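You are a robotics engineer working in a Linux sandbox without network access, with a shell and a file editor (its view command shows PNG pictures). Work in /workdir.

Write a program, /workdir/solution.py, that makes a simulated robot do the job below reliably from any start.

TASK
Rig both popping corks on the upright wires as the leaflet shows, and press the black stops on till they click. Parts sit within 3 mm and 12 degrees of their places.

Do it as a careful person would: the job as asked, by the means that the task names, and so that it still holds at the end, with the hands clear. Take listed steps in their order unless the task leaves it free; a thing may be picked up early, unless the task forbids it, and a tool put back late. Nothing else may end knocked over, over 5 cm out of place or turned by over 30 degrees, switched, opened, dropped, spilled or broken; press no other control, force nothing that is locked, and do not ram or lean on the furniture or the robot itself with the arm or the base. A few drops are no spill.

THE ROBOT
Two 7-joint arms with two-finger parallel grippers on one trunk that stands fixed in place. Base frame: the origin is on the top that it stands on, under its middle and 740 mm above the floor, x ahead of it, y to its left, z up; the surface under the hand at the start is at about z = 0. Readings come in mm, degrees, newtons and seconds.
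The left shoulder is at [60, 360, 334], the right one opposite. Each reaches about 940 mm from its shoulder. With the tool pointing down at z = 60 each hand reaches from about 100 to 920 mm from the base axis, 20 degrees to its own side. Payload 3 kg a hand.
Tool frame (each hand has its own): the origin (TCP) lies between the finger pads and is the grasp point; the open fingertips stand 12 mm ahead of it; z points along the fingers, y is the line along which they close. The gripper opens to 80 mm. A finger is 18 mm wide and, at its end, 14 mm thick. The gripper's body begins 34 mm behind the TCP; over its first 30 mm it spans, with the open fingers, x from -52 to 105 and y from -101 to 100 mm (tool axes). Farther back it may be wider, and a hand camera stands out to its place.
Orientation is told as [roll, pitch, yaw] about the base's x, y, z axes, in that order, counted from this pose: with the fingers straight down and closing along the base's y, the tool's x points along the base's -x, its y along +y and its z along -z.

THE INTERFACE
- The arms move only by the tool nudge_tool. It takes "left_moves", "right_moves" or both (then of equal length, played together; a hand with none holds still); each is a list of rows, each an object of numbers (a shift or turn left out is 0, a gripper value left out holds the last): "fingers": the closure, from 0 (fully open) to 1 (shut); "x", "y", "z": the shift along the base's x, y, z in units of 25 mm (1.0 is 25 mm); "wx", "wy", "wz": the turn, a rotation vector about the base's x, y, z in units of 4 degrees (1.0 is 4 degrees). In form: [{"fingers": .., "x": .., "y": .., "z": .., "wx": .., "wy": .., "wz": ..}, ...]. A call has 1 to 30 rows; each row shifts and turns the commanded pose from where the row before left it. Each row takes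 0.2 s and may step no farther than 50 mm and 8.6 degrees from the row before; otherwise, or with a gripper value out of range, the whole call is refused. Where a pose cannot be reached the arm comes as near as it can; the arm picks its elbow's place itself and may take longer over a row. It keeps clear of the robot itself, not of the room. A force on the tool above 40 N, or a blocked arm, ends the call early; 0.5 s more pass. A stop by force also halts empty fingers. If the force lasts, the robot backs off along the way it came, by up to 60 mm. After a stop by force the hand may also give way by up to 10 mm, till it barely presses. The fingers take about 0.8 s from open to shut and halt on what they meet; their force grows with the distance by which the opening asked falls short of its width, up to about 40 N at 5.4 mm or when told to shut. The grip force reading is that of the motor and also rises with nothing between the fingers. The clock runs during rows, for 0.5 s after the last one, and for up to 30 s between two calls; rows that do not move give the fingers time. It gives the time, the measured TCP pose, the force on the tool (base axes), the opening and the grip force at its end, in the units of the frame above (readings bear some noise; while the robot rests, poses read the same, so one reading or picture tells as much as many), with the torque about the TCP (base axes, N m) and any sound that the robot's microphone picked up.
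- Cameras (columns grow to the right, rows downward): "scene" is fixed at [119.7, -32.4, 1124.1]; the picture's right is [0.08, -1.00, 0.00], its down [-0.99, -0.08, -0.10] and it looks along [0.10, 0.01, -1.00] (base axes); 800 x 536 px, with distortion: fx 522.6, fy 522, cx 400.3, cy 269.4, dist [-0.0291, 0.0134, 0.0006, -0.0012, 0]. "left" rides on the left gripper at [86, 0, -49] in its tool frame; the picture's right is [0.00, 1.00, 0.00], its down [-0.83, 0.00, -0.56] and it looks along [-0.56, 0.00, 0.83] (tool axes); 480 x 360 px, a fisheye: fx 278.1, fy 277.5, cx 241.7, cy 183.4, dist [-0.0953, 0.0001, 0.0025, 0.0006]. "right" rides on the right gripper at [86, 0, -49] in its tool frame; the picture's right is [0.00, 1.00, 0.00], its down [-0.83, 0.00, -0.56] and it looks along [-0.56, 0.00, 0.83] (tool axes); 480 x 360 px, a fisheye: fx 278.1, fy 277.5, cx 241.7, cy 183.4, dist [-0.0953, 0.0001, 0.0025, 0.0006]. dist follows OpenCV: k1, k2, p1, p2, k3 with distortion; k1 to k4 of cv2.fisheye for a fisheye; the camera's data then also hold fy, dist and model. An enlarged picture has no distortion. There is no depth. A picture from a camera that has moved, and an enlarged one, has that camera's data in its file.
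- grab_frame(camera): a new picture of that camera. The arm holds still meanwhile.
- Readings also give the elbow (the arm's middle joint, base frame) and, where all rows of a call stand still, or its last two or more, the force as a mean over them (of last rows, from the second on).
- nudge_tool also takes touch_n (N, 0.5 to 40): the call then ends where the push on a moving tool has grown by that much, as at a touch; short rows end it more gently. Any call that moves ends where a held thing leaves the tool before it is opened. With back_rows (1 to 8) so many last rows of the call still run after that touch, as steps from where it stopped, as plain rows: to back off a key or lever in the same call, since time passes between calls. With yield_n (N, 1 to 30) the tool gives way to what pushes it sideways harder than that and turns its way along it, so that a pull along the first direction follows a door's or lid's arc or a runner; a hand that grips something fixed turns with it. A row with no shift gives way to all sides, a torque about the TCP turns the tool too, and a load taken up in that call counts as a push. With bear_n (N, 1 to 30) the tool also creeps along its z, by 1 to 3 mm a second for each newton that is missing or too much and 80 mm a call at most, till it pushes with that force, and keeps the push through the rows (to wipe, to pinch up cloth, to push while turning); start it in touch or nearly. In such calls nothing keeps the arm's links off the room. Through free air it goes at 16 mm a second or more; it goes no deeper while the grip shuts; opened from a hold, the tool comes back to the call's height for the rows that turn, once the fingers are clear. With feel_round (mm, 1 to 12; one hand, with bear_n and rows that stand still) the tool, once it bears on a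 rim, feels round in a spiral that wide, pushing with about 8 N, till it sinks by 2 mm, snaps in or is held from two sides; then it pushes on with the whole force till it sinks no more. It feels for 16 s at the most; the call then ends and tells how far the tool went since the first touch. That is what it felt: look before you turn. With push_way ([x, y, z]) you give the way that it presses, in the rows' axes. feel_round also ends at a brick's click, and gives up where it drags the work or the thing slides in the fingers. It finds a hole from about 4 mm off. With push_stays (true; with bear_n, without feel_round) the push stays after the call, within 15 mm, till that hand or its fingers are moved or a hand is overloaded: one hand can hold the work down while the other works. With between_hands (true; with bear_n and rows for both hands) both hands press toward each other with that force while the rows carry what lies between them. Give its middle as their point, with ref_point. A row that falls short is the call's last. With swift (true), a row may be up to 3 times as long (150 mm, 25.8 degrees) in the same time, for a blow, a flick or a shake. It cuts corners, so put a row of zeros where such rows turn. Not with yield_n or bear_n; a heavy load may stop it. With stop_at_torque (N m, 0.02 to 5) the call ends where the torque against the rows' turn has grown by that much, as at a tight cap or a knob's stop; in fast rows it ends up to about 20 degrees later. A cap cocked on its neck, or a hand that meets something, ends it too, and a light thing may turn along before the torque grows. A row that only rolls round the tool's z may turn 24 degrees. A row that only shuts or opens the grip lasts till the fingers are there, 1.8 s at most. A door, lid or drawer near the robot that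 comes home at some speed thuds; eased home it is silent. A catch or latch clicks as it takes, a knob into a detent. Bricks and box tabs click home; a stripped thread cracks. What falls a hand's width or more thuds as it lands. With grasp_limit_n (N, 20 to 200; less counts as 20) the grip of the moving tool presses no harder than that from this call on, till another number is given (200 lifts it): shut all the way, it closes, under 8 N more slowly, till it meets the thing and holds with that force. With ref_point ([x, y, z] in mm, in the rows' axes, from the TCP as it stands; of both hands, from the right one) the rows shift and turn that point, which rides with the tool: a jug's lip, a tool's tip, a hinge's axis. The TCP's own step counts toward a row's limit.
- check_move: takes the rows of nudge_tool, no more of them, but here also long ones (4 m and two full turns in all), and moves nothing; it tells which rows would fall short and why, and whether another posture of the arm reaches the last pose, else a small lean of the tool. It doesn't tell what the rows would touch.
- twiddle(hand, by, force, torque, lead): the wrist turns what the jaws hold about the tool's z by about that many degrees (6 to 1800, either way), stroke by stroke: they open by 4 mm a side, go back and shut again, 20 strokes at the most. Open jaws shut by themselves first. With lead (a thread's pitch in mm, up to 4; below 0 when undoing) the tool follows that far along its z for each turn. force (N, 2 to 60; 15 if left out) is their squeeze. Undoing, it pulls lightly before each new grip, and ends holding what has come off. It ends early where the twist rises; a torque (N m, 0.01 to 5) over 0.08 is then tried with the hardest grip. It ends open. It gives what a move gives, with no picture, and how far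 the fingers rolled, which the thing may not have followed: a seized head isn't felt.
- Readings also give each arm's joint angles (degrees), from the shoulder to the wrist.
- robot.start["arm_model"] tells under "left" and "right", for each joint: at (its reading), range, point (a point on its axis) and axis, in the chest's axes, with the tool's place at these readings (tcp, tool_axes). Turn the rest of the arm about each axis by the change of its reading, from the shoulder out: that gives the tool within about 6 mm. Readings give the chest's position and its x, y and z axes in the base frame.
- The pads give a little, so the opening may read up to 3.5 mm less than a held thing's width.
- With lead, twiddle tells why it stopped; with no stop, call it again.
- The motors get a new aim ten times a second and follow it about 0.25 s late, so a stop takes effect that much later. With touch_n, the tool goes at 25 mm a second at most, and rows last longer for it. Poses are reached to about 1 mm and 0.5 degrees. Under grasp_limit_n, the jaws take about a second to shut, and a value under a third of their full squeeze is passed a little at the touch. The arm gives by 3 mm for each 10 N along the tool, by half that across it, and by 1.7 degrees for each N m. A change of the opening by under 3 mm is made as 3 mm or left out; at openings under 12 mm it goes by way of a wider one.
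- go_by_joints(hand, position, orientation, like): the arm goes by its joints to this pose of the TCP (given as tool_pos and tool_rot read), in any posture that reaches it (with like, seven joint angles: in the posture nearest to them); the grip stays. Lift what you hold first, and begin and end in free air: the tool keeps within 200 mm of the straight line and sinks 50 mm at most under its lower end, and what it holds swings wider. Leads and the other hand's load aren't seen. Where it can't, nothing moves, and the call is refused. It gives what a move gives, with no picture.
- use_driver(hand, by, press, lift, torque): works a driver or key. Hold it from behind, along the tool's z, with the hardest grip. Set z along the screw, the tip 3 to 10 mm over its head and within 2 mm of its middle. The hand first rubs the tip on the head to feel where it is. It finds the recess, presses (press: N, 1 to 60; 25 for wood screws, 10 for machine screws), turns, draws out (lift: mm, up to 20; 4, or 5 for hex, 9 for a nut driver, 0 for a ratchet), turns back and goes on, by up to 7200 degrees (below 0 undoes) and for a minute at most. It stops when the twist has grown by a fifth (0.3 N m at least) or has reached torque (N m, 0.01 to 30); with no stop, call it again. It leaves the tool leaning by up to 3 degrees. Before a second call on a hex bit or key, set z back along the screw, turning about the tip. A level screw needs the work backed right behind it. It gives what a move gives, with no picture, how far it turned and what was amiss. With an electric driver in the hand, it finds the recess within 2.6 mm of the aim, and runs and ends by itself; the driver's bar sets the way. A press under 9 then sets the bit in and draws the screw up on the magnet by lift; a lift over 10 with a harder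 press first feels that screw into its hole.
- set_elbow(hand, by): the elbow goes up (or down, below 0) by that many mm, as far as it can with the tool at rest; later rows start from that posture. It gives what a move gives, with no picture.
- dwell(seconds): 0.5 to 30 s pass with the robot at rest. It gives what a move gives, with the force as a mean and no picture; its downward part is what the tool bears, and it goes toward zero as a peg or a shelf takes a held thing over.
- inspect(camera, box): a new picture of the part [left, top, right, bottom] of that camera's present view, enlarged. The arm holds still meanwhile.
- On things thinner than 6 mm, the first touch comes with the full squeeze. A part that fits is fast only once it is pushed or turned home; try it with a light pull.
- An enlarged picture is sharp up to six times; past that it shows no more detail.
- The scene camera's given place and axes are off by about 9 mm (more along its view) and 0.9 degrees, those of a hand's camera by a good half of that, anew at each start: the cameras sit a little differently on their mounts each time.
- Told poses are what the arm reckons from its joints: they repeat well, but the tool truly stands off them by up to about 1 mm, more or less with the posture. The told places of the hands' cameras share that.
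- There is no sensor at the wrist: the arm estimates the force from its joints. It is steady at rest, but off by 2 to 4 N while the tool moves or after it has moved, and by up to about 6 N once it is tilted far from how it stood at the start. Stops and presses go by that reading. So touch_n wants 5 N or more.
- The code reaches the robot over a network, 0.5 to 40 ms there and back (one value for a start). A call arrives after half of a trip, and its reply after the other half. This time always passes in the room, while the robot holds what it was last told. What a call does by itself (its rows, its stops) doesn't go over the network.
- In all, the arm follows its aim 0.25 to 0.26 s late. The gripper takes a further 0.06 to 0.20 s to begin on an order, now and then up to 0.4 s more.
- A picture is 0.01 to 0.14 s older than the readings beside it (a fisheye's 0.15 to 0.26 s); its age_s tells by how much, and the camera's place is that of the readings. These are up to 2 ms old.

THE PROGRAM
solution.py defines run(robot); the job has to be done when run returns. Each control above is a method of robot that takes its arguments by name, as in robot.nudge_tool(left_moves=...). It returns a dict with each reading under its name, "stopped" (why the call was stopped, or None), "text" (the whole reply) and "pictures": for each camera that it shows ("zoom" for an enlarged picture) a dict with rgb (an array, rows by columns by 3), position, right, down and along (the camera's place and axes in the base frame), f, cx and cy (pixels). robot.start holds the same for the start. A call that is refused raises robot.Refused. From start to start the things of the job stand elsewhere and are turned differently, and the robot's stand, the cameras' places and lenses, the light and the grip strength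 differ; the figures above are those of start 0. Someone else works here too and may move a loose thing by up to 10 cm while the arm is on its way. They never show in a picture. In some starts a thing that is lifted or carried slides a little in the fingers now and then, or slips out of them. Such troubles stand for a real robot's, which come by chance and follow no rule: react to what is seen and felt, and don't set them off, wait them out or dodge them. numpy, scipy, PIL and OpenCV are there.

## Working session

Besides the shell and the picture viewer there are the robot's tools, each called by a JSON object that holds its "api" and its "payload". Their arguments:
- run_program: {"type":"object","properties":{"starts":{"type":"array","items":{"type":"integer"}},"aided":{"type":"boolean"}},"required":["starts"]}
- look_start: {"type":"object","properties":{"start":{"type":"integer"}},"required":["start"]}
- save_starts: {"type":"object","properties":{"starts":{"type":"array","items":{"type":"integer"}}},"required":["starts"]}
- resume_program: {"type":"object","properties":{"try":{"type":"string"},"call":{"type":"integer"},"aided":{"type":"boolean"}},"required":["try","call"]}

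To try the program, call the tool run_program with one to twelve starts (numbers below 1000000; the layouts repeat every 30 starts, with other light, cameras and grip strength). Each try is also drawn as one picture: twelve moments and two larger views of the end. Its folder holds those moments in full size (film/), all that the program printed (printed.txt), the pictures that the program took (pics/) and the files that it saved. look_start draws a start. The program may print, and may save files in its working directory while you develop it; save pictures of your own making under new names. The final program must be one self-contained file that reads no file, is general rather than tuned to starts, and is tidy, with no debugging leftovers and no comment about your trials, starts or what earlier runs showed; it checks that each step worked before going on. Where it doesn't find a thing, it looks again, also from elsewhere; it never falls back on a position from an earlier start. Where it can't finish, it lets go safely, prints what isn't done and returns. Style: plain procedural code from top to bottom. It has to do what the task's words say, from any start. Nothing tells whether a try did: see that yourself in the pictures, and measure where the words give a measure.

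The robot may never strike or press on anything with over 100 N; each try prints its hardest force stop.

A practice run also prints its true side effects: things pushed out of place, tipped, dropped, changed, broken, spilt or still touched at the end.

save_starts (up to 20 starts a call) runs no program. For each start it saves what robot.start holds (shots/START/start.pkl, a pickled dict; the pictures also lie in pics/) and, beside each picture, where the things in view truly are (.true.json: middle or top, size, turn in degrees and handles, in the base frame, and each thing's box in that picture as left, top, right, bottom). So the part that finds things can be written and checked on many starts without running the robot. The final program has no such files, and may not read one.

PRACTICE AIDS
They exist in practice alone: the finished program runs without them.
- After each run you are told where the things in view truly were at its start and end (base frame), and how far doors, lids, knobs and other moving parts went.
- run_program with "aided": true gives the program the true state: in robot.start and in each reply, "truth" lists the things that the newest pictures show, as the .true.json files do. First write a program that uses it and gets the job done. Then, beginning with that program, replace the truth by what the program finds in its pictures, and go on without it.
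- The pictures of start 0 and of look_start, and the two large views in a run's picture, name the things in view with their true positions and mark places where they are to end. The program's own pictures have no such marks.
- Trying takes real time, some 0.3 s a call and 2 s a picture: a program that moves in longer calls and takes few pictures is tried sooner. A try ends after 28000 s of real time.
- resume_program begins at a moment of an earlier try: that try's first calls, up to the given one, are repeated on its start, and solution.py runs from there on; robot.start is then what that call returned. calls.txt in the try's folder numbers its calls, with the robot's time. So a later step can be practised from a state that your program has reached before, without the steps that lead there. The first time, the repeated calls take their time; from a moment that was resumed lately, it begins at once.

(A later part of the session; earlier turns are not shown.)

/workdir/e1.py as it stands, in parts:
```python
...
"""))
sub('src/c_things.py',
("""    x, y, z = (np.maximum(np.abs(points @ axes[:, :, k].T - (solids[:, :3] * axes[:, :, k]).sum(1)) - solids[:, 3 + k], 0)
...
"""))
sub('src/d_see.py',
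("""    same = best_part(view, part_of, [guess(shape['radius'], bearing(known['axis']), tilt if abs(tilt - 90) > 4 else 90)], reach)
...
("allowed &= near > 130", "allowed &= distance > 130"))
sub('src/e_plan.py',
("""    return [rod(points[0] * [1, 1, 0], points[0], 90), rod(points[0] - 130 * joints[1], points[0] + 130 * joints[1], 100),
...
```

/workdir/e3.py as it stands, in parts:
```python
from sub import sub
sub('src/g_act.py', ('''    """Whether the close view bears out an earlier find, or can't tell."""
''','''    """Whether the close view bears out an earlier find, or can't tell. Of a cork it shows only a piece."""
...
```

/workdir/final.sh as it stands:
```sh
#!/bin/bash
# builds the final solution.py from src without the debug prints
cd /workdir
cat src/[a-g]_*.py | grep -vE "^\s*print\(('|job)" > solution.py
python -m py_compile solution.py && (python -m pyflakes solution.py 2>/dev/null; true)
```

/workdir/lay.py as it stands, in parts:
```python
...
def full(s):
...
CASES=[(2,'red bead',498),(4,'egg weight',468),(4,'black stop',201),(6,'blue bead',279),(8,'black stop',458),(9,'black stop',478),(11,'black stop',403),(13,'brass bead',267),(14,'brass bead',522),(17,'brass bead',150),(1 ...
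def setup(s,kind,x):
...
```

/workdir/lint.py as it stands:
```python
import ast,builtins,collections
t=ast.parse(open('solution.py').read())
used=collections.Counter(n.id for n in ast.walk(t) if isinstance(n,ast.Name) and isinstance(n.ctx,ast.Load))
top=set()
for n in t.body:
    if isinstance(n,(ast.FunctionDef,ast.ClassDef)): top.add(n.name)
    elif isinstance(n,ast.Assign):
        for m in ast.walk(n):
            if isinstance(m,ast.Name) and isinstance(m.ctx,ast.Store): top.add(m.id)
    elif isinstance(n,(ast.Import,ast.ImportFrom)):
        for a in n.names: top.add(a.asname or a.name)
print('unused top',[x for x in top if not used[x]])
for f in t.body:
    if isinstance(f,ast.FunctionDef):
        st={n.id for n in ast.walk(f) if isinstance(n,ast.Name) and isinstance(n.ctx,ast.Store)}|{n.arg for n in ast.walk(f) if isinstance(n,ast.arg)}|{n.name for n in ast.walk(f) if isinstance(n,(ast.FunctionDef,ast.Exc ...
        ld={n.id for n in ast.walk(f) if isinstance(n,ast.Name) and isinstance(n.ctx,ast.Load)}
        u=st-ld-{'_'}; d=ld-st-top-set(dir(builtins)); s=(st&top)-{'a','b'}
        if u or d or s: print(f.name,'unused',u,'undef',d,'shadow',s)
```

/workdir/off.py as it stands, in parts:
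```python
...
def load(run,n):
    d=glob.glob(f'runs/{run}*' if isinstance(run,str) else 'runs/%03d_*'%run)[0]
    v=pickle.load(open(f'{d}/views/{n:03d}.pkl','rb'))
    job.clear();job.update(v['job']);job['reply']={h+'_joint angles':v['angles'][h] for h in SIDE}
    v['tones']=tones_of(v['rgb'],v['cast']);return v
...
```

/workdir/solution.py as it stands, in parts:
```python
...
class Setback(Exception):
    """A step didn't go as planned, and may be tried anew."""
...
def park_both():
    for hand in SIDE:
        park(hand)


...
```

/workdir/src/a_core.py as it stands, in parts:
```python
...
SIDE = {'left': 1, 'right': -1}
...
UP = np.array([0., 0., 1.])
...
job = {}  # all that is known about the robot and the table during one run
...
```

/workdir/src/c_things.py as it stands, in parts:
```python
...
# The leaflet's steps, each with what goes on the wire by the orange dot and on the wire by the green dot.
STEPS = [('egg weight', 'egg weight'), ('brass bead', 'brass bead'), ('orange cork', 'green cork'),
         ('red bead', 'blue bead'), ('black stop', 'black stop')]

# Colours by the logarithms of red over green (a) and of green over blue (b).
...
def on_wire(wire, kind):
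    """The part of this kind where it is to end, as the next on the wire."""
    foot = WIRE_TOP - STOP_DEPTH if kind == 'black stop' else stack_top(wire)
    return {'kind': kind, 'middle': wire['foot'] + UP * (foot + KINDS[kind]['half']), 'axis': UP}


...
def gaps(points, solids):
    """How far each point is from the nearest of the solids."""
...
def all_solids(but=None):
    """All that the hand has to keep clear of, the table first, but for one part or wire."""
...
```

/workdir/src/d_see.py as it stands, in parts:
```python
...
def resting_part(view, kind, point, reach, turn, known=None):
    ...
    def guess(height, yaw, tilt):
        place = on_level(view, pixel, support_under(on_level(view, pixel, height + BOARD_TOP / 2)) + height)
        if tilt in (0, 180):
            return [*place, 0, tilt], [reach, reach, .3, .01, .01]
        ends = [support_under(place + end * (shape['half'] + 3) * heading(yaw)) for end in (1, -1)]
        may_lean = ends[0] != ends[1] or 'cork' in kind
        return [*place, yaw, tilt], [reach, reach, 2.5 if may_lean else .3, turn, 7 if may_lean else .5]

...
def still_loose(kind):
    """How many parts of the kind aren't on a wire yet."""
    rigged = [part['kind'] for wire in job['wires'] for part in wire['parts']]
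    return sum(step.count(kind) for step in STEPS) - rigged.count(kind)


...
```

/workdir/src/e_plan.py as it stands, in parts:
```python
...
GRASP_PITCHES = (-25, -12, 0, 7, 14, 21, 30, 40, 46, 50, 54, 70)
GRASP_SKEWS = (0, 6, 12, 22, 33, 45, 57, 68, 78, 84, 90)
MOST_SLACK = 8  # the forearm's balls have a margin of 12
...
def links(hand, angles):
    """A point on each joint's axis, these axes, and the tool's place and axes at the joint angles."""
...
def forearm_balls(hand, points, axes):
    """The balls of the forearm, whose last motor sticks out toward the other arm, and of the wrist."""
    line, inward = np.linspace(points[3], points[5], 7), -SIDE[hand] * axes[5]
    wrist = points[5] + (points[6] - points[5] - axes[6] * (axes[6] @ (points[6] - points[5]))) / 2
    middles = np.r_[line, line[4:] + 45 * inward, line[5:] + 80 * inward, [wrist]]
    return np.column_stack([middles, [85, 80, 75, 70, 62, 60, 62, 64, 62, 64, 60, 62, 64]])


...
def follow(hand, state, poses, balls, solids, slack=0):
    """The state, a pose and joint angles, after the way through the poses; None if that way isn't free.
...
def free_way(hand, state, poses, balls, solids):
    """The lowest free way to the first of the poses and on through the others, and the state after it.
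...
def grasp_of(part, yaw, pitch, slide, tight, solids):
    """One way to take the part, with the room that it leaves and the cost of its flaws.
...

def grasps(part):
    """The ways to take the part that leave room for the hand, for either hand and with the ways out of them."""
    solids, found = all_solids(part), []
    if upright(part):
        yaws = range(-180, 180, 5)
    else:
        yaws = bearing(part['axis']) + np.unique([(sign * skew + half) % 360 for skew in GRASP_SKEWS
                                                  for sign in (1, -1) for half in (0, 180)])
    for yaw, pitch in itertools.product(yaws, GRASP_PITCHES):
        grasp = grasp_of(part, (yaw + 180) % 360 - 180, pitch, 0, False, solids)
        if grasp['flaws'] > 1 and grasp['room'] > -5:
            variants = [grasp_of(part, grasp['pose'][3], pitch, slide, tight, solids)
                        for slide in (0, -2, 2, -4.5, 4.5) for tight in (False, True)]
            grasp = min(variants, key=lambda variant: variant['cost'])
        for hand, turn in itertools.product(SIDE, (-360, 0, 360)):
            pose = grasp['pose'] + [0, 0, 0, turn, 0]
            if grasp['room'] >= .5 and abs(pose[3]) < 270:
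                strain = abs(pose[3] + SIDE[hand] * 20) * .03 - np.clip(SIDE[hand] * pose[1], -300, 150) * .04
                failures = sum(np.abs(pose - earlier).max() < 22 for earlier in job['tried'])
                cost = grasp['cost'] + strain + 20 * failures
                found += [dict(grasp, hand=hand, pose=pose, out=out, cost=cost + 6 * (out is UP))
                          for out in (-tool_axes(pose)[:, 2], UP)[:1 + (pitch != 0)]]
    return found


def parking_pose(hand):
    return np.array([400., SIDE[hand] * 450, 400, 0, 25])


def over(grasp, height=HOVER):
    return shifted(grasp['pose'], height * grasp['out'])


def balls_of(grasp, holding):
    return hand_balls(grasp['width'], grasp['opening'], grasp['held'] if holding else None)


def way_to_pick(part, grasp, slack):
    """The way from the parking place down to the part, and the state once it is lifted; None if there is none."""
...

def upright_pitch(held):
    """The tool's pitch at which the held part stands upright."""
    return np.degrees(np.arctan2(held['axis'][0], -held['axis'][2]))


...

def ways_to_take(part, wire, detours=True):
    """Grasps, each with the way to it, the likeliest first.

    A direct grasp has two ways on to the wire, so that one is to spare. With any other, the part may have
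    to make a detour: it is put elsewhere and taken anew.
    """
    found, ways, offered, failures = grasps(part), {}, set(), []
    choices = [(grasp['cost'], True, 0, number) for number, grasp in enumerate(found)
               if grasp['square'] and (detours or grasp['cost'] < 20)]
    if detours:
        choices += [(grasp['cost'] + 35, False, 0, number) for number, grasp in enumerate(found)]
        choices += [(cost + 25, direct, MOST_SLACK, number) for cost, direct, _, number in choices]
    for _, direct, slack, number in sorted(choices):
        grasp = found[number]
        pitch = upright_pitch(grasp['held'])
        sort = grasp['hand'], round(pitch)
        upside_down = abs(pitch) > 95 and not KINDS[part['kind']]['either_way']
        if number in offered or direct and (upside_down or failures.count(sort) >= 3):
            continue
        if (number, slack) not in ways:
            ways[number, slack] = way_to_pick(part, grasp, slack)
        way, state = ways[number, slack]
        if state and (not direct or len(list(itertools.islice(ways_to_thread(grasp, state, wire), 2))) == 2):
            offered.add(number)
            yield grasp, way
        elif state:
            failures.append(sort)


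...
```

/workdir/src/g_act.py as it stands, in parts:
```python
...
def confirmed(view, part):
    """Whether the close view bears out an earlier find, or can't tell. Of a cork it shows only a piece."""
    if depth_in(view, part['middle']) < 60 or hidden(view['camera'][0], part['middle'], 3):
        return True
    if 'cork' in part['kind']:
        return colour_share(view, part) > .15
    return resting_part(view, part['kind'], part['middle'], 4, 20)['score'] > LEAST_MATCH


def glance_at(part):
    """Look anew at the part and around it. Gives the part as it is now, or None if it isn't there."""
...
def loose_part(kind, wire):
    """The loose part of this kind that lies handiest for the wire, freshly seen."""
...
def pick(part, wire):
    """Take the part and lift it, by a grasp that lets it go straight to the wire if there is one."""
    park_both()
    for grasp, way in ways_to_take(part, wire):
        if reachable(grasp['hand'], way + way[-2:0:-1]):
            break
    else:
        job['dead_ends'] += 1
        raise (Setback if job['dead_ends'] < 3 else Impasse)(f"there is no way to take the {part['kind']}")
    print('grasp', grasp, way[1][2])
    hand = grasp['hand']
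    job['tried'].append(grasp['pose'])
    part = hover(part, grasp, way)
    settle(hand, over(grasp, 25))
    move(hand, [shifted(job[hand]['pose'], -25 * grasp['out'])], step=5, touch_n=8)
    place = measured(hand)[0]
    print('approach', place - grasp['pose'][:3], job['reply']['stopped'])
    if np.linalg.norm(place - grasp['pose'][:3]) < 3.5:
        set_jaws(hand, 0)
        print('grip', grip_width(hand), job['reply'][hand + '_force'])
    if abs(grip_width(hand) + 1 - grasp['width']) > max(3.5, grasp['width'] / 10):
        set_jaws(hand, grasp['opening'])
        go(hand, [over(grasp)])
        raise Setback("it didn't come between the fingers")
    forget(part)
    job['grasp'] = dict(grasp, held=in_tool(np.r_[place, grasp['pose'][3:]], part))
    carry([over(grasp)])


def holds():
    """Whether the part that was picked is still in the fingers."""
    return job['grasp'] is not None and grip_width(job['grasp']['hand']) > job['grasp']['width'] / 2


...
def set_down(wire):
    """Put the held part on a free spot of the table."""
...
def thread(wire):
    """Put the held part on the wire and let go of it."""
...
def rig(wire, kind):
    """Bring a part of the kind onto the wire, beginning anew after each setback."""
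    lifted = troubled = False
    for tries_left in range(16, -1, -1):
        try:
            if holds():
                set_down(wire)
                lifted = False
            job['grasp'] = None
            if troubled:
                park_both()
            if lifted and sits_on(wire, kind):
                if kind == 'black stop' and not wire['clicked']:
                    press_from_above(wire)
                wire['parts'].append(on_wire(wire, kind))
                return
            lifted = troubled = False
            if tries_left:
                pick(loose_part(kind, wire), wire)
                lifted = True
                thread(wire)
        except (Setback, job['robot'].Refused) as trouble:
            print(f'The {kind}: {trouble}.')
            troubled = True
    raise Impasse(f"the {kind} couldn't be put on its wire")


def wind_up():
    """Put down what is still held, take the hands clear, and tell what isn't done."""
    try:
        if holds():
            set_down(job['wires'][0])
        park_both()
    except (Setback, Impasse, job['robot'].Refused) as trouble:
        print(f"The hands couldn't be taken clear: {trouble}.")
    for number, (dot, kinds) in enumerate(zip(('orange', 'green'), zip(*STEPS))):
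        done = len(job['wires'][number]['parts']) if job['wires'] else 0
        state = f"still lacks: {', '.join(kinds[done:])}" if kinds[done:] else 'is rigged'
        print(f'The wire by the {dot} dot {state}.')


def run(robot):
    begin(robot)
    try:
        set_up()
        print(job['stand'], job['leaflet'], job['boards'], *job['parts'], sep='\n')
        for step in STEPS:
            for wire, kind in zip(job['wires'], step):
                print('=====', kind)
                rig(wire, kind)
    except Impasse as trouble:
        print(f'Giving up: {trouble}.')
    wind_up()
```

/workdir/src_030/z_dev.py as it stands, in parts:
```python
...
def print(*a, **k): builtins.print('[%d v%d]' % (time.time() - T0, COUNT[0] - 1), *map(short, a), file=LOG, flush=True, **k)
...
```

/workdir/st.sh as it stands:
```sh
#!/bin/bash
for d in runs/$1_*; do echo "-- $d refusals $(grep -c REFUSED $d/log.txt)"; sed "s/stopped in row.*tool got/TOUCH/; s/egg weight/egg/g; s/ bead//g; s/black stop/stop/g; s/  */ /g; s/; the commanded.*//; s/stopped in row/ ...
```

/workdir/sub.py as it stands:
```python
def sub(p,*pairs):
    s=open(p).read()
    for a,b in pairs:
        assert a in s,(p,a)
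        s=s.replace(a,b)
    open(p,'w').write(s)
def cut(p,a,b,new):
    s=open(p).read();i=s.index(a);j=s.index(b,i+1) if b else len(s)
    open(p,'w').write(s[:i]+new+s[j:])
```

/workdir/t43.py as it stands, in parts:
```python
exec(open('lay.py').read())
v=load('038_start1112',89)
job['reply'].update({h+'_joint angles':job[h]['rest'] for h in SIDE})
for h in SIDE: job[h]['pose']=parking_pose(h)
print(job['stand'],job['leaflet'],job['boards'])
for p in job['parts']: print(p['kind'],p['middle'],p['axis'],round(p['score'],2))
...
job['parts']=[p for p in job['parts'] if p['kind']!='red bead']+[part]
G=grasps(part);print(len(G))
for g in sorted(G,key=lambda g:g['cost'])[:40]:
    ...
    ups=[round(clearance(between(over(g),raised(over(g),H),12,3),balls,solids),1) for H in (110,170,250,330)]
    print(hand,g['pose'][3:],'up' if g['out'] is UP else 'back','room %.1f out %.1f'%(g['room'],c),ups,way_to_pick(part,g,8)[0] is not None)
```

View /workdir/runs/038_start1112/film.png

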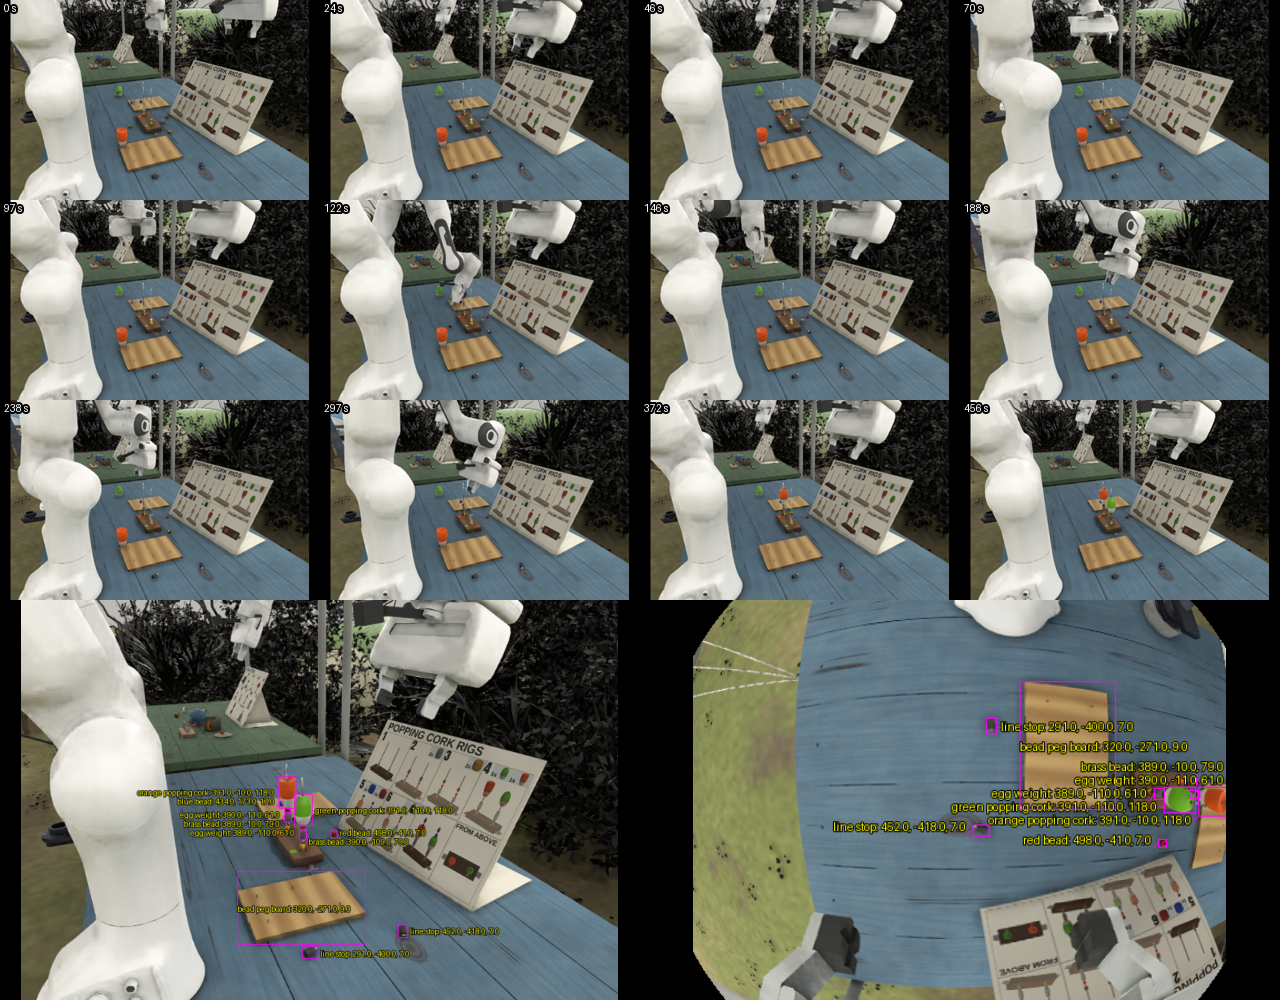

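```bash
cd /workdir && cat > t44.py <<'EOF'
exec(open('t43.py').read().split('G=grasps')[0].replace('print(','(lambda *a:0)('))
G=grasps(part)
def worst(hand,state,poses,balls,solids):
    st=follow(hand,state,poses,balls,solids,200)
    if not st: return None
    pts,ax,_,_=links(hand,st[1]);F=forearm_balls(hand,pts,ax)
    D=np.array([gaps(F[:,:3],[s])-F[:,3] for s in solids]);i,j=np.unravel_index(D.argmin(),D.shape)
    return round(float(D.min()),1),'ball',int(j),'solid',solids[i][:3].round(),st[1].round()
for g in sorted(G,key=lambda g:g['cost']):
    hand,solids,balls=g['hand'],all_solids(part),balls_of(g,False)
    way,state=free_way(hand,(parking_pose(hand),job[hand]['rest']),[over(g)],balls,solids)
    if way: print(hand,g['pose'][3:],'up' if g['out'] is UP else 'back','room %.1f'%g['room'],worst(hand,state,[g['pose']],balls,solids))
print('finer')
solids=all_solids(part)
for pitch in (-12,-9,-6,-3,0,3,7,10):
  out=[]
  for yaw in range(-20,45,5):
    g=min((grasp_of(part,yaw,pitch,sl,False,solids) for sl in (0,2,-2,4.5,-4.5)),key=lambda g:g['cost'])
    if g['room']<.5: continue
    for hand in SIDE:
        g=dict(g,hand=hand,out=UP);balls=balls_of(g,False)
        way,state=free_way(hand,(parking_pose(hand),job[hand]['rest']),[over(g)],balls,solids)
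        w=way and worst(hand,state,[g['pose']],balls,solids)
        if w: out.append(f"{hand[0]}{yaw}/{g['room']:.0f}/{w[0]:.0f}")
  print(pitch,*out)
EOF
OMP_NUM_THREADS=1 python t44.py | sed 's/np.float64//g; s/array//g; s/  */ /g'
```

```text
right [10. 0.] back room 5.3 (-21.7, 'ball', 9, 'solid', ([ 390., -108., 96.]), ([ 22., 35., 12., 125., -19., 22., 39.]))
right [15. 0.] back room 5.3 (-20.4, 'ball', 9, 'solid', ([ 390., -108., 96.]), ([ 22., 35., 12., 125., -19., 22., 34.]))
right [ 10. -12.] back room 6.0 (-49.3, 'ball', 9, 'solid', ([ 390., -108., 96.]), ([ 26., 34., 5., 129., -47., 9., 66.]))
left [10. 0.] back room 5.3 (-32.4, 'ball', 9, 'solid', ([391., -8., 96.]), ([ 35., 39., 7., 115., -10., 27., 59.]))
left [ 10. -12.] back room 6.0 (-30.5, 'ball', 9, 'solid', ([391., -8., 96.]), ([ 37., 38., 5., 118., -37., 20., 84.]))
left [15. 0.] back room 5.3 (-31.6, 'ball', 9, 'solid', ([391., -8., 96.]), ([ 34., 39., 7., 115., -10., 27., 64.]))
right [15. 7.] back room 5.0 (-12.9, 'ball', 11, 'solid', ([391., -8., 96.]), ([ 21., 35., 13., 122., -11., 31., 28.]))
right [10. 7.] back room 5.6 (-12.7, 'ball', 11, 'solid', ([391., -8., 96.]), ([ 21., 35., 13., 122., -10., 30., 32.]))
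right [ 10. -12.] up room 6.0 (-50.8, 'ball', 9, 'solid', ([ 390., -108., 96.]), ([ 28., 34., 4., 129., -45., 9., 65.]))
left [10. 7.] back room 5.6 (-14.9, 'ball', 9, 'solid', ([391., -8., 96.]), ([ 33., 40., 8., 112., 0., 33., 50.]))
left [ 10. -12.] up room 6.0 (-31.5, 'ball', 9, 'solid', ([391., -8., 96.]), ([ 38., 38., 4., 118., -36., 20., 84.]))
left [15. 7.] back room 5.0 (-15.7, 'ball', 9, 'solid', ([391., -8., 96.]), ([ 33., 40., 8., 113., 1., 32., 54.]))
right [15. 7.] up room 5.0 (-12.3, 'ball', 11, 'solid', ([391., -8., 96.]), ([ 20., 35., 14., 122., -12., 31., 28.]))
right [10. 7.] up room 5.6 (-12.6, 'ball', 11, 'solid', ([391., -8., 96.]), ([ 21., 35., 14., 122., -10., 30., 32.]))
right [20. 7.] back room 2.5 (-13.3, 'ball', 11, 'solid', ([391., -8., 96.]), ([ 21., 35., 13., 121., -12., 31., 23.]))
left [10. 7.] up room 5.6 (-14.9, 'ball', 9, 'solid', ([391., -8., 96.]), ([ 33., 40., 9., 112., -0., 33., 50.]))
left [15. 7.] up room 5.0 (-15.7, 'ball', 9, 'solid', ([391., -8., 96.]), ([ 33., 40., 9., 113., 0., 32., 55.]))
left [20. 7.] back room 2.5 (-15.2, 'ball', 9, 'solid', ([391., -8., 96.]), ([ 35., 40., 7., 113., 3., 31., 57.]))
right [20. 7.] up room 2.5 (-12.8, 'ball', 11, 'solid', ([391., -8., 96.]), ([ 21., 36., 14., 121., -13., 31., 24.]))
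right [20. 0.] back room 1.8 (-18.6, 'ball', 9, 'solid', ([ 390., -108., 96.]), ([ 22., 35., 12., 125., -18., 22., 29.]))
left [20. 7.] up room 2.5 (-15.2, 'ball', 9, 'solid', ([391., -8., 96.]), ([ 34., 40., 7., 113., 3., 31., 58.]))
right [30. 7.] back room 1.1 (-14.4, 'ball', 11, 'solid', ([391., -8., 96.]), ([ 22., 36., 13., 121., -14., 32., 15.]))
right [5. 7.] back room 1.2 (-12.2, 'ball', 11, 'solid', ([391., -8., 96.]), ([ 21., 35., 13., 122., -9., 30., 36.]))
left [20. 0.] back room 1.8 (-30.4, 'ball', 9, 'solid', ([391., -8., 96.]), ([ 34., 39., 7., 114., -10., 27., 69.]))
right [25. 7.] back room 0.8 (-13.8, 'ball', 11, 'solid', ([391., -8., 96.]), ([ 21., 36., 13., 121., -13., 32., 19.]))
left [5. 7.] back room 1.2 (-12.7, 'ball', 9, 'solid', ([391., -8., 96.]), ([ 34., 40., 8., 112., -0., 34., 45.]))
left [30. 7.] back room 1.1 (-16.5, 'ball', 9, 'solid', ([391., -8., 96.]), ([ 34., 39., 7., 113., 4., 30., 66.]))
right [30. 7.] up room 1.1 (-14.1, 'ball', 11, 'solid', ([391., -8., 96.]), ([ 21., 36., 14., 121., -14., 32., 16.]))
right [5. 7.] up room 1.2 (-12.2, 'ball', 11, 'solid', ([391., -8., 96.]), ([ 21., 35., 14., 122., -9., 30., 36.]))
left [25. 7.] back room 0.8 (-15.2, 'ball', 9, 'solid', ([391., -8., 96.]), ([ 34., 40., 7., 113., 4., 31., 62.]))
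right [25. 7.] up room 0.8 (-13.4, 'ball', 11, 'solid', ([391., -8., 96.]), ([ 21., 36., 14., 121., -13., 32., 20.]))
right [150. 14.] up room 1.2 (-40.2, 'ball', 9, 'solid', ([ 390., -108., 96.]), ([ 29., 34., 5., 126., -48., 21., -72.]))
left [5. 7.] up room 1.2 (-12.7, 'ball', 9, 'solid', ([391., -8., 96.]), ([ 33., 40., 8., 112., -1., 34., 46.]))
left [30. 7.] up room 1.1 (-16.5, 'ball', 9, 'solid', ([391., -8., 96.]), ([ 34., 39., 7., 113., 4., 30., 66.]))
left [25. 7.] up room 0.8 (-15.2, 'ball', 9, 'solid', ([391., -8., 96.]), ([ 34., 40., 7., 113., 3., 31., 62.]))
left [-210. 14.] up room 1.2 (-10.7, 'ball', 9, 'solid', ([391., -8., 96.]), ([ 36., 38., 3., 121., -31., 7., -141.]))
right [145. 14.] up room 1.0 (-36.6, 'ball', 9, 'solid', ([ 390., -108., 96.]), ([ 29., 34., 6., 125., -47., 23., -68.]))
left [-215. 14.] up room 1.0 (-25.7, 'ball', 9, 'solid', ([391., -8., 96.]), ([ 41., 38., 0., 122., -15., 6., -160.]))
finer
-12 l10/6/-32 r10/6/-51
-9 l10/6/-36 r10/6/-50
-6 l10/6/-38 r10/6/-44 l15/4/-38 r15/4/-42
-3 l10/5/-37 r10/5/-33 l15/5/-35 r15/5/-31
0 l10/5/-32 r10/5/-22 l15/5/-32 r15/5/-20 l20/2/-30 r20/2/-19
3 l5/1/-22 r5/1/-15 l10/5/-25 r10/5/-13 l15/5/-25 r15/5/-13 l20/3/-24 r20/3/-14 l25/1/-24 r25/1/-15
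7 l5/1/-13 r5/1/-12 l10/6/-15 r10/6/-13 l15/5/-16 r15/5/-12 l20/2/-15 r20/2/-13 l25/1/-15 r25/1/-13 l30/1/-16 r30/1/-14
10 l5/2/-4 r5/2/-8 l10/2/-5 r10/2/-8 l15/2/-6 r15/2/-9 l20/1/-7 r20/1/-10 l25/2/-9 r25/2/-10 l30/1/-10 r30/1/-11
```

```bash
cd /workdir && cp -r src src_037 && cat > e4.py <<'EOF'
from sub import sub
sub('src/e_plan.py',
("""GRASP_SKEWS =""", """FINE_PITCHES = np.arange(-24, 70, 1.5)  # for a part in a narrow gap
GRASP_SKEWS ="""),
("def grasps(part):", "def grasps(part, pitches):"),
("itertools.product(yaws, GRASP_PITCHES)", "itertools.product(yaws, pitches)"),
("def ways_to_take(part, wire, detours=True):", "def ways_to_take(part, wire, pitches=GRASP_PITCHES, detours=True):"),
("grasps(part), {}", "grasps(part, pitches), {}"))
sub('src/g_act.py',
("    for grasp, way in ways_to_take(part, wire):", "    for grasp, way in itertools.chain(ways_to_take(part, wire), ways_to_take(part, wire, FINE_PITCHES)):"))
EOF
python e4.py && cat > t45.py <<'EOF'
exec(open('lay.py').read())
rng=np.random.default_rng(1)
for s,kind,x in CASES[int(sys.argv[1])::2]:
    out=[]
    for k in range(5):
        part=setup(s,kind,x)
        d=np.r_[rng.normal(0,1.3,2),0];job['stand']=job['stand']+d
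        for w in job['wires']:
            w['foot']=w['foot']+d
            for p in w['parts']: p['middle']=p['middle']+d
        job['leaflet']=job['leaflet']+rng.normal(0,1,3)*[2.5,4,.6];part['middle']=part['middle']+np.r_[rng.normal(0,1,2),0]
        g,w=next(ways_to_take(part,job['wires'][0]),(None,None));t=time.time()
        if g: out.append('ok');continue
        g,w=next(ways_to_take(part,job['wires'][0],FINE_PITCHES),(None,None))
        out.append(('FINE(%s %s room %.1f'%(g['hand'][0],g['pose'][3:].round(),g['room']) if g else 'NONE(')+' %.0fs)'%(time.time()-t))
    print(s,kind,*out,flush=True)
EOF
(OMP_NUM_THREADS=1 python t45.py 0 > v/a.txt 2>&1 &  OMP_NUM_THREADS=1 python t45.py 1 > v/b.txt 2>&1; wait); cat v/a.txt v/b.txt
```

```text
2 red bead FINE(l [5. 9.] room 1.1 11s) FINE(l [10. 12.] room 0.8 11s) ok ok ok
4 black stop ok ok ok ok ok
8 black stop ok ok ok ok ok
11 black stop ok ok ok ok ok
14 brass bead ok ok ok ok ok
18 brass bead ok ok ok ok ok
21 red bead ok ok ok ok ok
23 egg weight ok ok ok ok ok
27 brass bead ok ok ok ok ok
4 egg weight ok ok ok ok ok
6 blue bead ok ok ok ok ok
9 black stop ok ok ok ok ok
13 brass bead ok ok ok ok ok
17 brass bead ok ok ok ok ok
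18 orange cork ok ok ok ok ok
21 blue bead ok ok ok ok ok
26 blue bead ok ok ok ok ok
29 blue bead ok ok ok ok ok
```

```bash
cd /workdir && cat > t46.py <<'EOF'
exec(open('lay.py').read())
rng=np.random.default_rng(int(sys.argv[1]))
def tell(part):
    for name,P in (('c',GRASP_PITCHES),('FINE',FINE_PITCHES)):
        g,w=next(ways_to_take(part,job['wires'][0],P),(None,None))
        if g:
            need=next(s for s in (-12,-8,-4,0,2,4,6,8) if way_to_pick(part,g,s)[0])
            return '%s %s%s room %.1f slack %d'%(name,g['hand'][0],g['pose'][3:].round(),g['room'],need)
    return 'NONE'
for k in range(7):
    part=setup(2,'red bead',498)
    d=np.r_[rng.normal(0,1.3,2),0];job['stand']=job['stand']+d
    for w in job['wires']:
        w['foot']=w['foot']+d
        for p in w['parts']: p['middle']=p['middle']+d
    job['leaflet']=job['leaflet']+rng.normal(0,1,3)*[2.5,4,.6];part['middle']=part['middle']+np.r_[rng.normal(0,1,2),0]
    a=tell(part)
    for w in job['wires']: w['parts']=w['parts'][:2]
    print(a,'|| no corks:',tell(part),flush=True)
EOF
(OMP_NUM_THREADS=1 python t46.py 2 > v/a.txt 2>&1 &  OMP_NUM_THREADS=1 python t46.py 3 > v/b.txt 2>&1; wait); cat v/a.txt v/b.txt
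```

```text
FINE l[-210.   18.] room 0.9 slack 0 || no corks: c l[-220.   21.] room 4.4 slack 0
FINE l[10. 12.] room 0.7 slack 0 || no corks: c l[-210.   14.] room 5.1 slack 4
c l[-205.   14.] room 0.7 slack 6 || no corks: c l[-225.   21.] room 4.2 slack 0
c l[-210.   14.] room 1.3 slack 8 || no corks: c l[-220.   21.] room 3.7 slack 0
c l[-210.   14.] room 4.8 slack 6 || no corks: c l[-220.   21.] room 5.6 slack -12
c l[-210.   14.] room 3.1 slack 6 || no corks: c l[-225.   21.] room 6.2 slack -12
c l[-210.   14.] room 2.7 slack 8 || no corks: c l[-220.   21.] room 3.5 slack 0
FINE l[10. 10.] room 3.8 slack 6 || no corks: c l[-225.   21.] room 4.6 slack 0
c r[10. 14.] room 4.5 slack 0 || no corks: c r[-20.  14.] room 4.7 slack -4
c l[-210.   14.] room 3.1 slack 8 || no corks: c l[-220.   21.] room 4.6 slack 0
NONE || no corks: c l[-45. -25.] room 1.8 slack 0
c l[-210.   14.] room 1.1 slack 8 || no corks: c l[-220.   21.] room 3.0 slack 0
c l[10. 14.] room 2.3 slack -4 || no corks: c l[-225.   21.] room 6.2 slack -12
c l[-210.   14.] room 2.6 slack 6 || no corks: c l[-220.   21.] room 3.6 slack 0
```

```bash
cd /workdir && cat > e5.py <<'EOF'
from sub import sub
sub('src/c_things.py',
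("""STEPS = [('egg weight', 'egg weight'), ('brass bead', 'brass bead'), ('orange cork', 'green cork'),
         ('red bead', 'blue bead'), ('black stop', 'black stop')]
""", """CORKS = ('orange cork', 'green cork')
STEPS = [('egg weight', 'egg weight'), ('brass bead', 'brass bead'), CORKS,
         ('red bead', 'blue bead'), ('black stop', 'black stop')]
"""))
sub('src/d_see.py', ("'cork' in kind", "kind in CORKS"))
sub('src/e_plan.py',
("def upright_pitch(held):", '''def room_for(part):
    """The most room that any grasp of the part leaves the hand, with the forearm at its full margin."""
    roomiest = sorted(grasps(part, GRASP_PITCHES), key=lambda grasp: -grasp['room'])
    return next((grasp['room'] for grasp in roomiest if way_to_pick(part, grasp, 0)[0]), 0)


def hemmed_in_by_corks(part):
    """Whether the corks, once they are on the wires, will leave too little room to take the part."""
    if part['kind'] in CORKS or not still_loose(part['kind']):
        return False
    wires = job['wires']
    job['wires'] = [dict(wire, parts=wire['parts'] + [on_wire(wire, kind)]) for wire, kind in zip(wires, CORKS)]
    room_then = room_for(part)
    job['wires'] = wires
    return room_then < 3 and room_for(part) > room_then + .5


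def upright_pitch(held):'''))
sub('src/g_act.py',
("'cork' in part['kind']", "part['kind'] in CORKS"),
("def wind_up():", '''def clear_gaps():
    """Move the parts that the corks would hem in to free spots, while the hand still gets at them."""
    wire = job['wires'][0]
    for _ in range(5):
        try:
            if holds():
                set_down(wire)
            job['grasp'] = None
            park_both()
            part = next(filter(hemmed_in_by_corks, job['parts']), None)
            print('hemmed', part)
            if part is None:
                return
            part = glance_at(part)
            if part:
                pick(part, wire)
        except (Setback, job['robot'].Refused) as trouble:
            print(f'Making room: {trouble}.')


def wind_up():'''),
("""        for step in STEPS:
            for wire, kind""", """        for step in STEPS:
            if step == CORKS:
                clear_gaps()
            for wire, kind"""),
# a dead end only costs a try, so that those met while making room can't end the job
("""        job['dead_ends'] += 1
        raise (Setback if job['dead_ends'] < 3 else Impasse)(f"there is no way to take the {part['kind']}")
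""", """        job['dead_ends'] += 1
        raise Setback("there is no way to take it")
"""),
("""    lifted = troubled = False
    for tries_left in range(16, -1, -1):
        try:
""", """    lifted = troubled = False
    job['dead_ends'] = 0
    for tries_left in range(16, -1, -1):
        try:
"""),
("""            lifted = troubled = False
            if tries_left:
                pick(loose_part(kind, wire), wire)
                lifted = True
                thread(wire)
""", """            lifted = troubled = False
            if not tries_left or job['dead_ends'] == 4:
                break
            pick(loose_part(kind, wire), wire)
            lifted = True
            thread(wire)
"""),
("""    for _ in range(5):
        try:
            if holds():""", """    for _ in range(5):
        try:
            if holds():"""))
EOF
python e5.py && ./final.sh && python lint.py | grep -v "unused set() undef set()"; awk 'length>120' solution.py | wc -l
cat > t47.py <<'EOF'
exec(open('lay.py').read())
for s in range(int(sys.argv[1]),30,2):
    full(s);t=time.time()
    for step in STEPS[:2]:
        for w,k in zip(job['wires'],step): w['parts'].append(on_wire(w,k));job['parts']=[p for p in job['parts'] if p['kind']!=k]
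    f=[(p['kind'],p['middle'][:2]) for p in job['parts'] if hemmed_in_by_corks(p)]
    print(s,'%.0fs'%(time.time()-t),*f,end='; ',flush=True)
if sys.argv[1]=='0':
    v=load('038_start1112',89)
    job['reply'].update({h+'_joint angles':job[h]['rest'] for h in SIDE})
    part={'kind':'red bead','middle':np.array([498.5,-40.3,7]),'axis':UP,'score':1.2};job['parts'].append(part)
    for w in job['wires']: w['parts']=w['parts'][:2]
    print('\n1112',hemmed_in_by_corks(part),room_for(part))
EOF
(OMP_NUM_THREADS=1 python t47.py 0 > v/a.txt 2>&1 &  OMP_NUM_THREADS=1 python t47.py 1 > v/b.txt 2>&1; wait); cat v/a.txt v/b.txt
```

```text
unused top ['run']
0
0 13s; 2 17s ('red bead', array([498., -41.])); 4 25s; 6 10s; 8 5s; 10 4s; 12 8s; 14 10s; 16 9s; 18 11s; 20 6s; 22 5s; 24 9s; 26 5s; 28 10s; 
1112 False 0
1 9s; 3 6s; 5 8s; 7 8s; 9 6s; 11 7s; 13 4s; 15 10s; 17 5s; 19 6s; 21 30s; 23 15s; 25 5s; 27 11s; 29 6s; 
```

```bash
cd /workdir && cat > e6.py <<'EOF'
from sub import sub, cut
cut('src/e_plan.py', 'def room_for(part):', 'def upright_pitch(held):', '''def hemmed_in(part):
    """Whether the part will leave the hand or the forearm little room once the corks are on the wires."""
    if part['kind'] in CORKS or not still_loose(part['kind']):
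        return False
    wires = job['wires']
    job['wires'] = [dict(wire, parts=wire['parts'] + [on_wire(wire, kind)]) for wire, kind in zip(wires, CORKS)]
    roomy = sorted((grasp for grasp in grasps(part, GRASP_PITCHES) if grasp['room'] > 3), key=lambda g: g['cost'])
    easy = any(way_to_pick(part, grasp, 0)[0] for grasp in roomy)
    job['wires'] = wires
    return not easy


''')
sub('src/g_act.py', ('hemmed_in_by_corks', 'hemmed_in'))
EOF
python e6.py && ./final.sh && python lint.py | grep -v "unused set() undef set()"; awk 'length>120' solution.py | wc -l
sed -i 's/hemmed_in_by_corks/hemmed_in/g; s/,room_for(part))/,[(g["hand"],g["pose"][3:],g["room"],[s for s in (0,2,4,6,8) if way_to_pick(part,g,s)[0]][0]) for g,w in itertools.islice(ways_to_take(part,job["wires"][0]),4)])/' t47.py
(OMP_NUM_THREADS=1 python t47.py 0 > v/a.txt 2>&1 &  OMP_NUM_THREADS=1 python t47.py 1 > v/b.txt 2>&1; wait); cat v/a.txt v/b.txt
```

```text
unused top ['run']
0
0 5s; 2 5s ('red bead', array([498., -41.])); 4 9s; 6 5s; 8 5s; 10 2s; 12 6s; 14 8s; 16 5s; 18 8s; 20 5s; 22 4s; 24 5s; 26 5s; 28 4s; 
1112 True [('right', array([195.,  21.]), np.float64(4.407255453454468), 8), ('left', array([-220.,   21.]), np.float64(3.066744287903454), 8), ('right', array([200.,  21.]), np.float64(2.8095598761241547), 4), ('left', array([-225.,   21.]), np.float64(4.185337575149866), 4)]
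1 5s; 3 6s; 5 6s; 7 7s; 9 4s; 11 6s; 13 5s; 15 7s; 17 5s; 19 4s; 21 4s; 23 7s; 25 6s; 27 5s; 29 9s; 
```

```bash
cd /workdir && cat src/*.py > solution.py && echo dev
```

```text
dev
```

{"api": "run_program", "payload": {"starts": [1112,1142,1172,1202], "aided": true}}

```text
start 1112: the program ran to its end; ended at 1083 s after 791 calls; force stops 0; side effects: none; picture: runs/039_start1112/film.png
truly, at the start (base frame, mm): egg weight middle [456.0, -82.0, 11.0], turned -60.0 degrees; brass bead middle [449.0, -175.0, 7.0], turned 8.0 degrees; orange popping cork middle [236.0, -201.0, 43.0], turned -34.0 degrees; red bead middle [498.0, -41.0, 7.0], turned -103.0 degrees; egg weight middle [383.0, 180.0, 21.0], turned 109.0 degrees; brass bead middle [305.0, -62.0, 7.0], turned -69.0 degrees; green popping cork middle [350.0, 341.0, 33.0], turned -111.0 degrees; blue bead middle [434.0, 173.0, 17.0], turned -82.0 degrees; line stop middle [291.0, -400.0, 7.0], turned 13.0 degrees; line stop middle [452.0, -418.0, 7.0], turned -114.0 degrees; cork peg board middle [473.0, 159.0, 9.0], turned -91.0 degrees; cork leaflet middle [657.0, -193.0, 133.0], turned -80.0 degrees
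truly, at the end (base frame, mm): egg weight middle [390.0, -109.0, 61.0], turned -52.0 degrees; brass bead middle [390.0, -110.0, 79.0], turned -6.0 degrees; orange popping cork middle [390.0, -9.0, 118.0], turned 74.0 degrees; red bead middle [390.0, -10.0, 158.0], turned 151.0 degrees; egg weight middle [390.0, -10.0, 61.0], turned 108.0 degrees; brass bead middle [391.0, -10.0, 79.0], turned -69.0 degrees; green popping cork middle [389.0, -110.0, 118.0], turned -106.0 degrees; blue bead middle [390.0, -110.0, 158.0], turned -82.0 degrees; line stop middle [390.0, -10.0, 193.0], turned 30.0 degrees; line stop middle [390.0, -110.0, 193.0], turned 2.0 degrees; bead peg board middle [320.0, -271.0, 9.0], turned -91.0 degrees

start 1142: the program ran to its end; ended at 781 s after 551 calls; force stops 1, the hardest at 40 N; side effects: none; picture: runs/039_start1142/film.png
truly, at the start (base frame, mm): egg weight middle [456.0, -82.0, 11.0], turned -60.0 degrees; brass bead middle [449.0, -175.0, 7.0], turned 8.0 degrees; orange popping cork middle [236.0, -201.0, 43.0], turned -34.0 degrees; red bead middle [498.0, -41.0, 7.0], turned -103.0 degrees; egg weight middle [383.0, 180.0, 21.0], turned 109.0 degrees; brass bead middle [305.0, -62.0, 7.0], turned -69.0 degrees; green popping cork middle [350.0, 341.0, 33.0], turned -111.0 degrees; blue bead middle [434.0, 173.0, 17.0], turned -82.0 degrees; line stop middle [291.0, -400.0, 7.0], turned 13.0 degrees; line stop middle [452.0, -418.0, 7.0], turned -114.0 degrees; cork leaflet middle [657.0, -193.0, 133.0], turned -80.0 degrees; cork peg board middle [473.0, 159.0, 9.0], turned -91.0 degrees
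truly, at the end (base frame, mm): egg weight middle [390.0, -110.0, 61.0], turned -51.0 degrees; brass bead middle [391.0, -110.0, 79.0], turned -6.0 degrees; orange popping cork middle [390.0, -11.0, 118.0], turned -39.0 degrees; red bead middle [390.0, -10.0, 158.0], turned -31.0 degrees; egg weight middle [390.0, -10.0, 61.0], turned 114.0 degrees; green popping cork middle [390.0, -110.0, 118.0], turned -112.0 degrees; blue bead middle [390.0, -110.0, 158.0], turned -82.0 degrees; line stop middle [390.0, -10.0, 193.0], turned 42.0 degrees; line stop middle [390.0, -110.0, 193.0], turned -45.0 degrees; bead peg board middle [320.0, -271.0, 9.0], turned -92.0 degrees

start 1172: the program ran to its end; ended at 775 s after 547 calls; force stops 0; side effects: none; picture: runs/039_start1172/film.png
truly, at the start (base frame, mm): egg weight middle [456.0, -82.0, 11.0], turned -60.0 degrees; brass bead middle [449.0, -175.0, 7.0], turned 8.0 degrees; orange popping cork middle [236.0, -201.0, 43.0], turned -34.0 degrees; red bead middle [498.0, -41.0, 7.0], turned -103.0 degrees; egg weight middle [383.0, 180.0, 21.0], turned 109.0 degrees; brass bead middle [305.0, -62.0, 7.0], turned -69.0 degrees; green popping cork middle [350.0, 341.0, 33.0], turned -111.0 degrees; blue bead middle [434.0, 173.0, 17.0], turned -82.0 degrees; line stop middle [291.0, -400.0, 7.0], turned 13.0 degrees; line stop middle [452.0, -418.0, 7.0], turned -114.0 degrees; cork leaflet middle [657.0, -193.0, 133.0], turned -80.0 degrees; cork peg board middle [473.0, 159.0, 9.0], turned -91.0 degrees; bead peg board middle [320.0, -271.0, 9.0], turned -91.0 degrees
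truly, at the end (base frame, mm): egg weight middle [390.0, -110.0, 61.0], turned -57.0 degrees; brass bead middle [390.0, -110.0, 79.0], turned -5.0 degrees; orange popping cork middle [391.0, -10.0, 118.0], turned -39.0 degrees; red bead middle [390.0, -10.0, 158.0], turned -15.0 degrees; egg weight middle [390.0, -10.0, 61.0], turned 103.0 degrees; brass bead middle [390.0, -10.0, 79.0], turned -65.0 degrees; green popping cork middle [390.0, -110.0, 118.0], turned -46.0 degrees; blue bead middle [390.0, -111.0, 158.0], turned -84.0 degrees; line stop middle [390.0, -10.0, 193.0], turned 29.0 degrees; line stop middle [390.0, -110.0, 193.0], turned -45.0 degrees; bead peg board middle [320.0, -271.0, 9.0], turned -91.0 degrees

start 1202: the program ran to its end; ended at 825 s after 617 calls; force stops 0; side effects: none; picture: runs/039_start1202/film.png
truly, at the start (base frame, mm): egg weight middle [456.0, -82.0, 11.0], turned -60.0 degrees; brass bead middle [449.0, -175.0, 7.0], turned 8.0 degrees; orange popping cork middle [236.0, -201.0, 43.0], turned -34.0 degrees; red bead middle [498.0, -41.0, 7.0], turned -103.0 degrees; egg weight middle [383.0, 180.0, 21.0], turned 109.0 degrees; brass bead middle [305.0, -62.0, 7.0], turned -69.0 degrees; green popping cork middle [350.0, 341.0, 33.0], turned -111.0 degrees; blue bead middle [434.0, 173.0, 17.0], turned -82.0 degrees; line stop middle [291.0, -400.0, 7.0], turned 13.0 degrees; line stop middle [452.0, -418.0, 7.0], turned -114.0 degrees; cork leaflet middle [657.0, -193.0, 133.0], turned -80.0 degrees; cork peg board middle [473.0, 159.0, 9.0], turned -91.0 degrees; bead peg board middle [320.0, -271.0, 9.0], turned -91.0 degrees
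truly, at the end (base frame, mm): egg weight middle [391.0, -110.0, 61.0], turned -56.0 degrees; brass bead middle [391.0, -110.0, 79.0], turned -4.0 degrees; orange popping cork middle [390.0, -11.0, 118.0], turned -39.0 degrees; red bead middle [390.0, -10.0, 158.0], turned -23.0 degrees; egg weight middle [390.0, -10.0, 61.0], turned 112.0 degrees; brass bead middle [391.0, -10.0, 79.0], turned -71.0 degrees; green popping cork middle [389.0, -110.0, 118.0], turned -129.0 degrees; blue bead middle [390.0, -111.0, 158.0], turned -83.0 degrees; line stop middle [390.0, -10.0, 193.0], turned 30.0 degrees; line stop middle [390.0, -110.0, 193.0], turned -45.0 degrees; bead peg board middle [320.0, -271.0, 9.0], turned -91.0 degrees
```

```bash
cd /workdir && ./final.sh; for d in runs/039_*; do echo "-- $d"; sed "s/stopped in row.*tool got/TOUCH/; s/  */ /g" $d/log.txt | awk '/hemmed/{p=1} /===== orange/{p=0} (p&&!/glance|hover|held|let go/)||/The |STOPPED|Trace|Error/' | sed 's/{red bead \[[^}]*}//' | cut -c1-150; done
```

```text
-- runs/039_start1112
[250 v63] The brass bead: it didn't come between the fingers.
[302 v75] hemmed 
[321 v77] grasp {[ 500.05 -41.13 15.71 -220. 21. ] -2 14 25.40  True 3.14 14.84 30.09 left [-0.27 0.23 0.93]} 170.00
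[326 v77] Making room: as the arm stands now, it would touch something.
[332 v77] hemmed 
[349 v79] grasp {[500.07 -39.1 15.71 200. 21. ] -2 14 25.40  True 2.63 18.92 36.36 right [0. 0. 1.]} 110.00
[359 v80] approach [-0.19 0.09 0.29] None
[359 v80] grip 12.60 (1.30 -1.10 0.90)
[364 v81] set down [280. 0. 16.28 90. 21. ] 250.00
[388 v81] hemmed None
[408 v84] STOPPED carry pick stopped in row 6 (right hand): the held thing left the tool; the commanded pose is now the measured one (264.00 -190.10 1
[408 v84] The orange cork: it slipped out of the fingers.
[467 v105] The orange cork: it has to be taken anew to reach the wire.
[836 v181] The wire by the orange dot is rigged.
[836 v181] The wire by the green dot is rigged.
-- runs/039_start1142
[262 v66] hemmed 
[273 v68] grasp {[ 499.37 -41.39 15.71 -220. 21. ] -2 14 25.40  True 3.88 8.86 24.12 left [-0.27 0.23 0.93]} 170.00
[282 v69] approach [-0.03 -0.24 -0.51] None
[283 v69] grip 12.90 (-0.40 -0.70 1.30)
[284 v69] STOPPED carry pick stopped in row 6 (left hand): the force on the tool passed its limit at 40 N (the readings are from after the (483.30 -30
[284 v69] Making room: the arm was stopped on its way (stopped in row 6 (left hand): the force on the tool passed its limit at 40 N (the readings are 
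[288 v70] set down [ 280. 0. 15.86 -135. 21. ] 250.00
[311 v70] hemmed None
[514 v106] The black stop: the arm was stopped on its way (None).
[622 v123] The wire by the orange dot is rigged.
[622 v123] The wire by the green dot is rigged.
-- runs/039_start1172
[252 v66] hemmed 
[267 v68] grasp {[ 494.24 -38.28 15.71 -225. 21. ] 4.50 14 25.37  True 3.79 17.14 38.42 left [0. 0. 1.]} 170.00
[276 v69] approach [0.07 0.48 0.39] None
[277 v69] grip 12.60 (1.10 -1.40 1.20)
[282 v70] set down [ 280. 0. 16.36 -135. 21. ] 250.00
[306 v70] hemmed None
[363 v81] The green cork: it is no longer in its place.
[598 v125] The wire by the orange dot is rigged.
[598 v125] The wire by the green dot is rigged.
-- runs/039_start1202
[254 v66] hemmed 
[266 v68] grasp {[ 499.34 -41.64 15.71 -220. 21. ] -2 14 25.40  True 4.16 6.65 21.92 left [-0.27 0.23 0.93]} 170.00
[275 v69] approach [-0.53 -0.56 -0.01] None
[276 v69] grip 12.30 (0.50 -0.90 2.60)
[282 v70] set down [ 280. 0. 16.45 -135. 21. ] 250.00
[310 v70] hemmed None
[373 v82] STOPPED carry thread stopped in row 5 (left hand): the held thing left the tool; the commanded pose is now the measured one (381.00 330.80 1
[373 v82] The green cork: it slipped out of the fingers.
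[643 v143] The wire by the orange dot is rigged.
[643 v143] The wire by the green dot is rigged.
```

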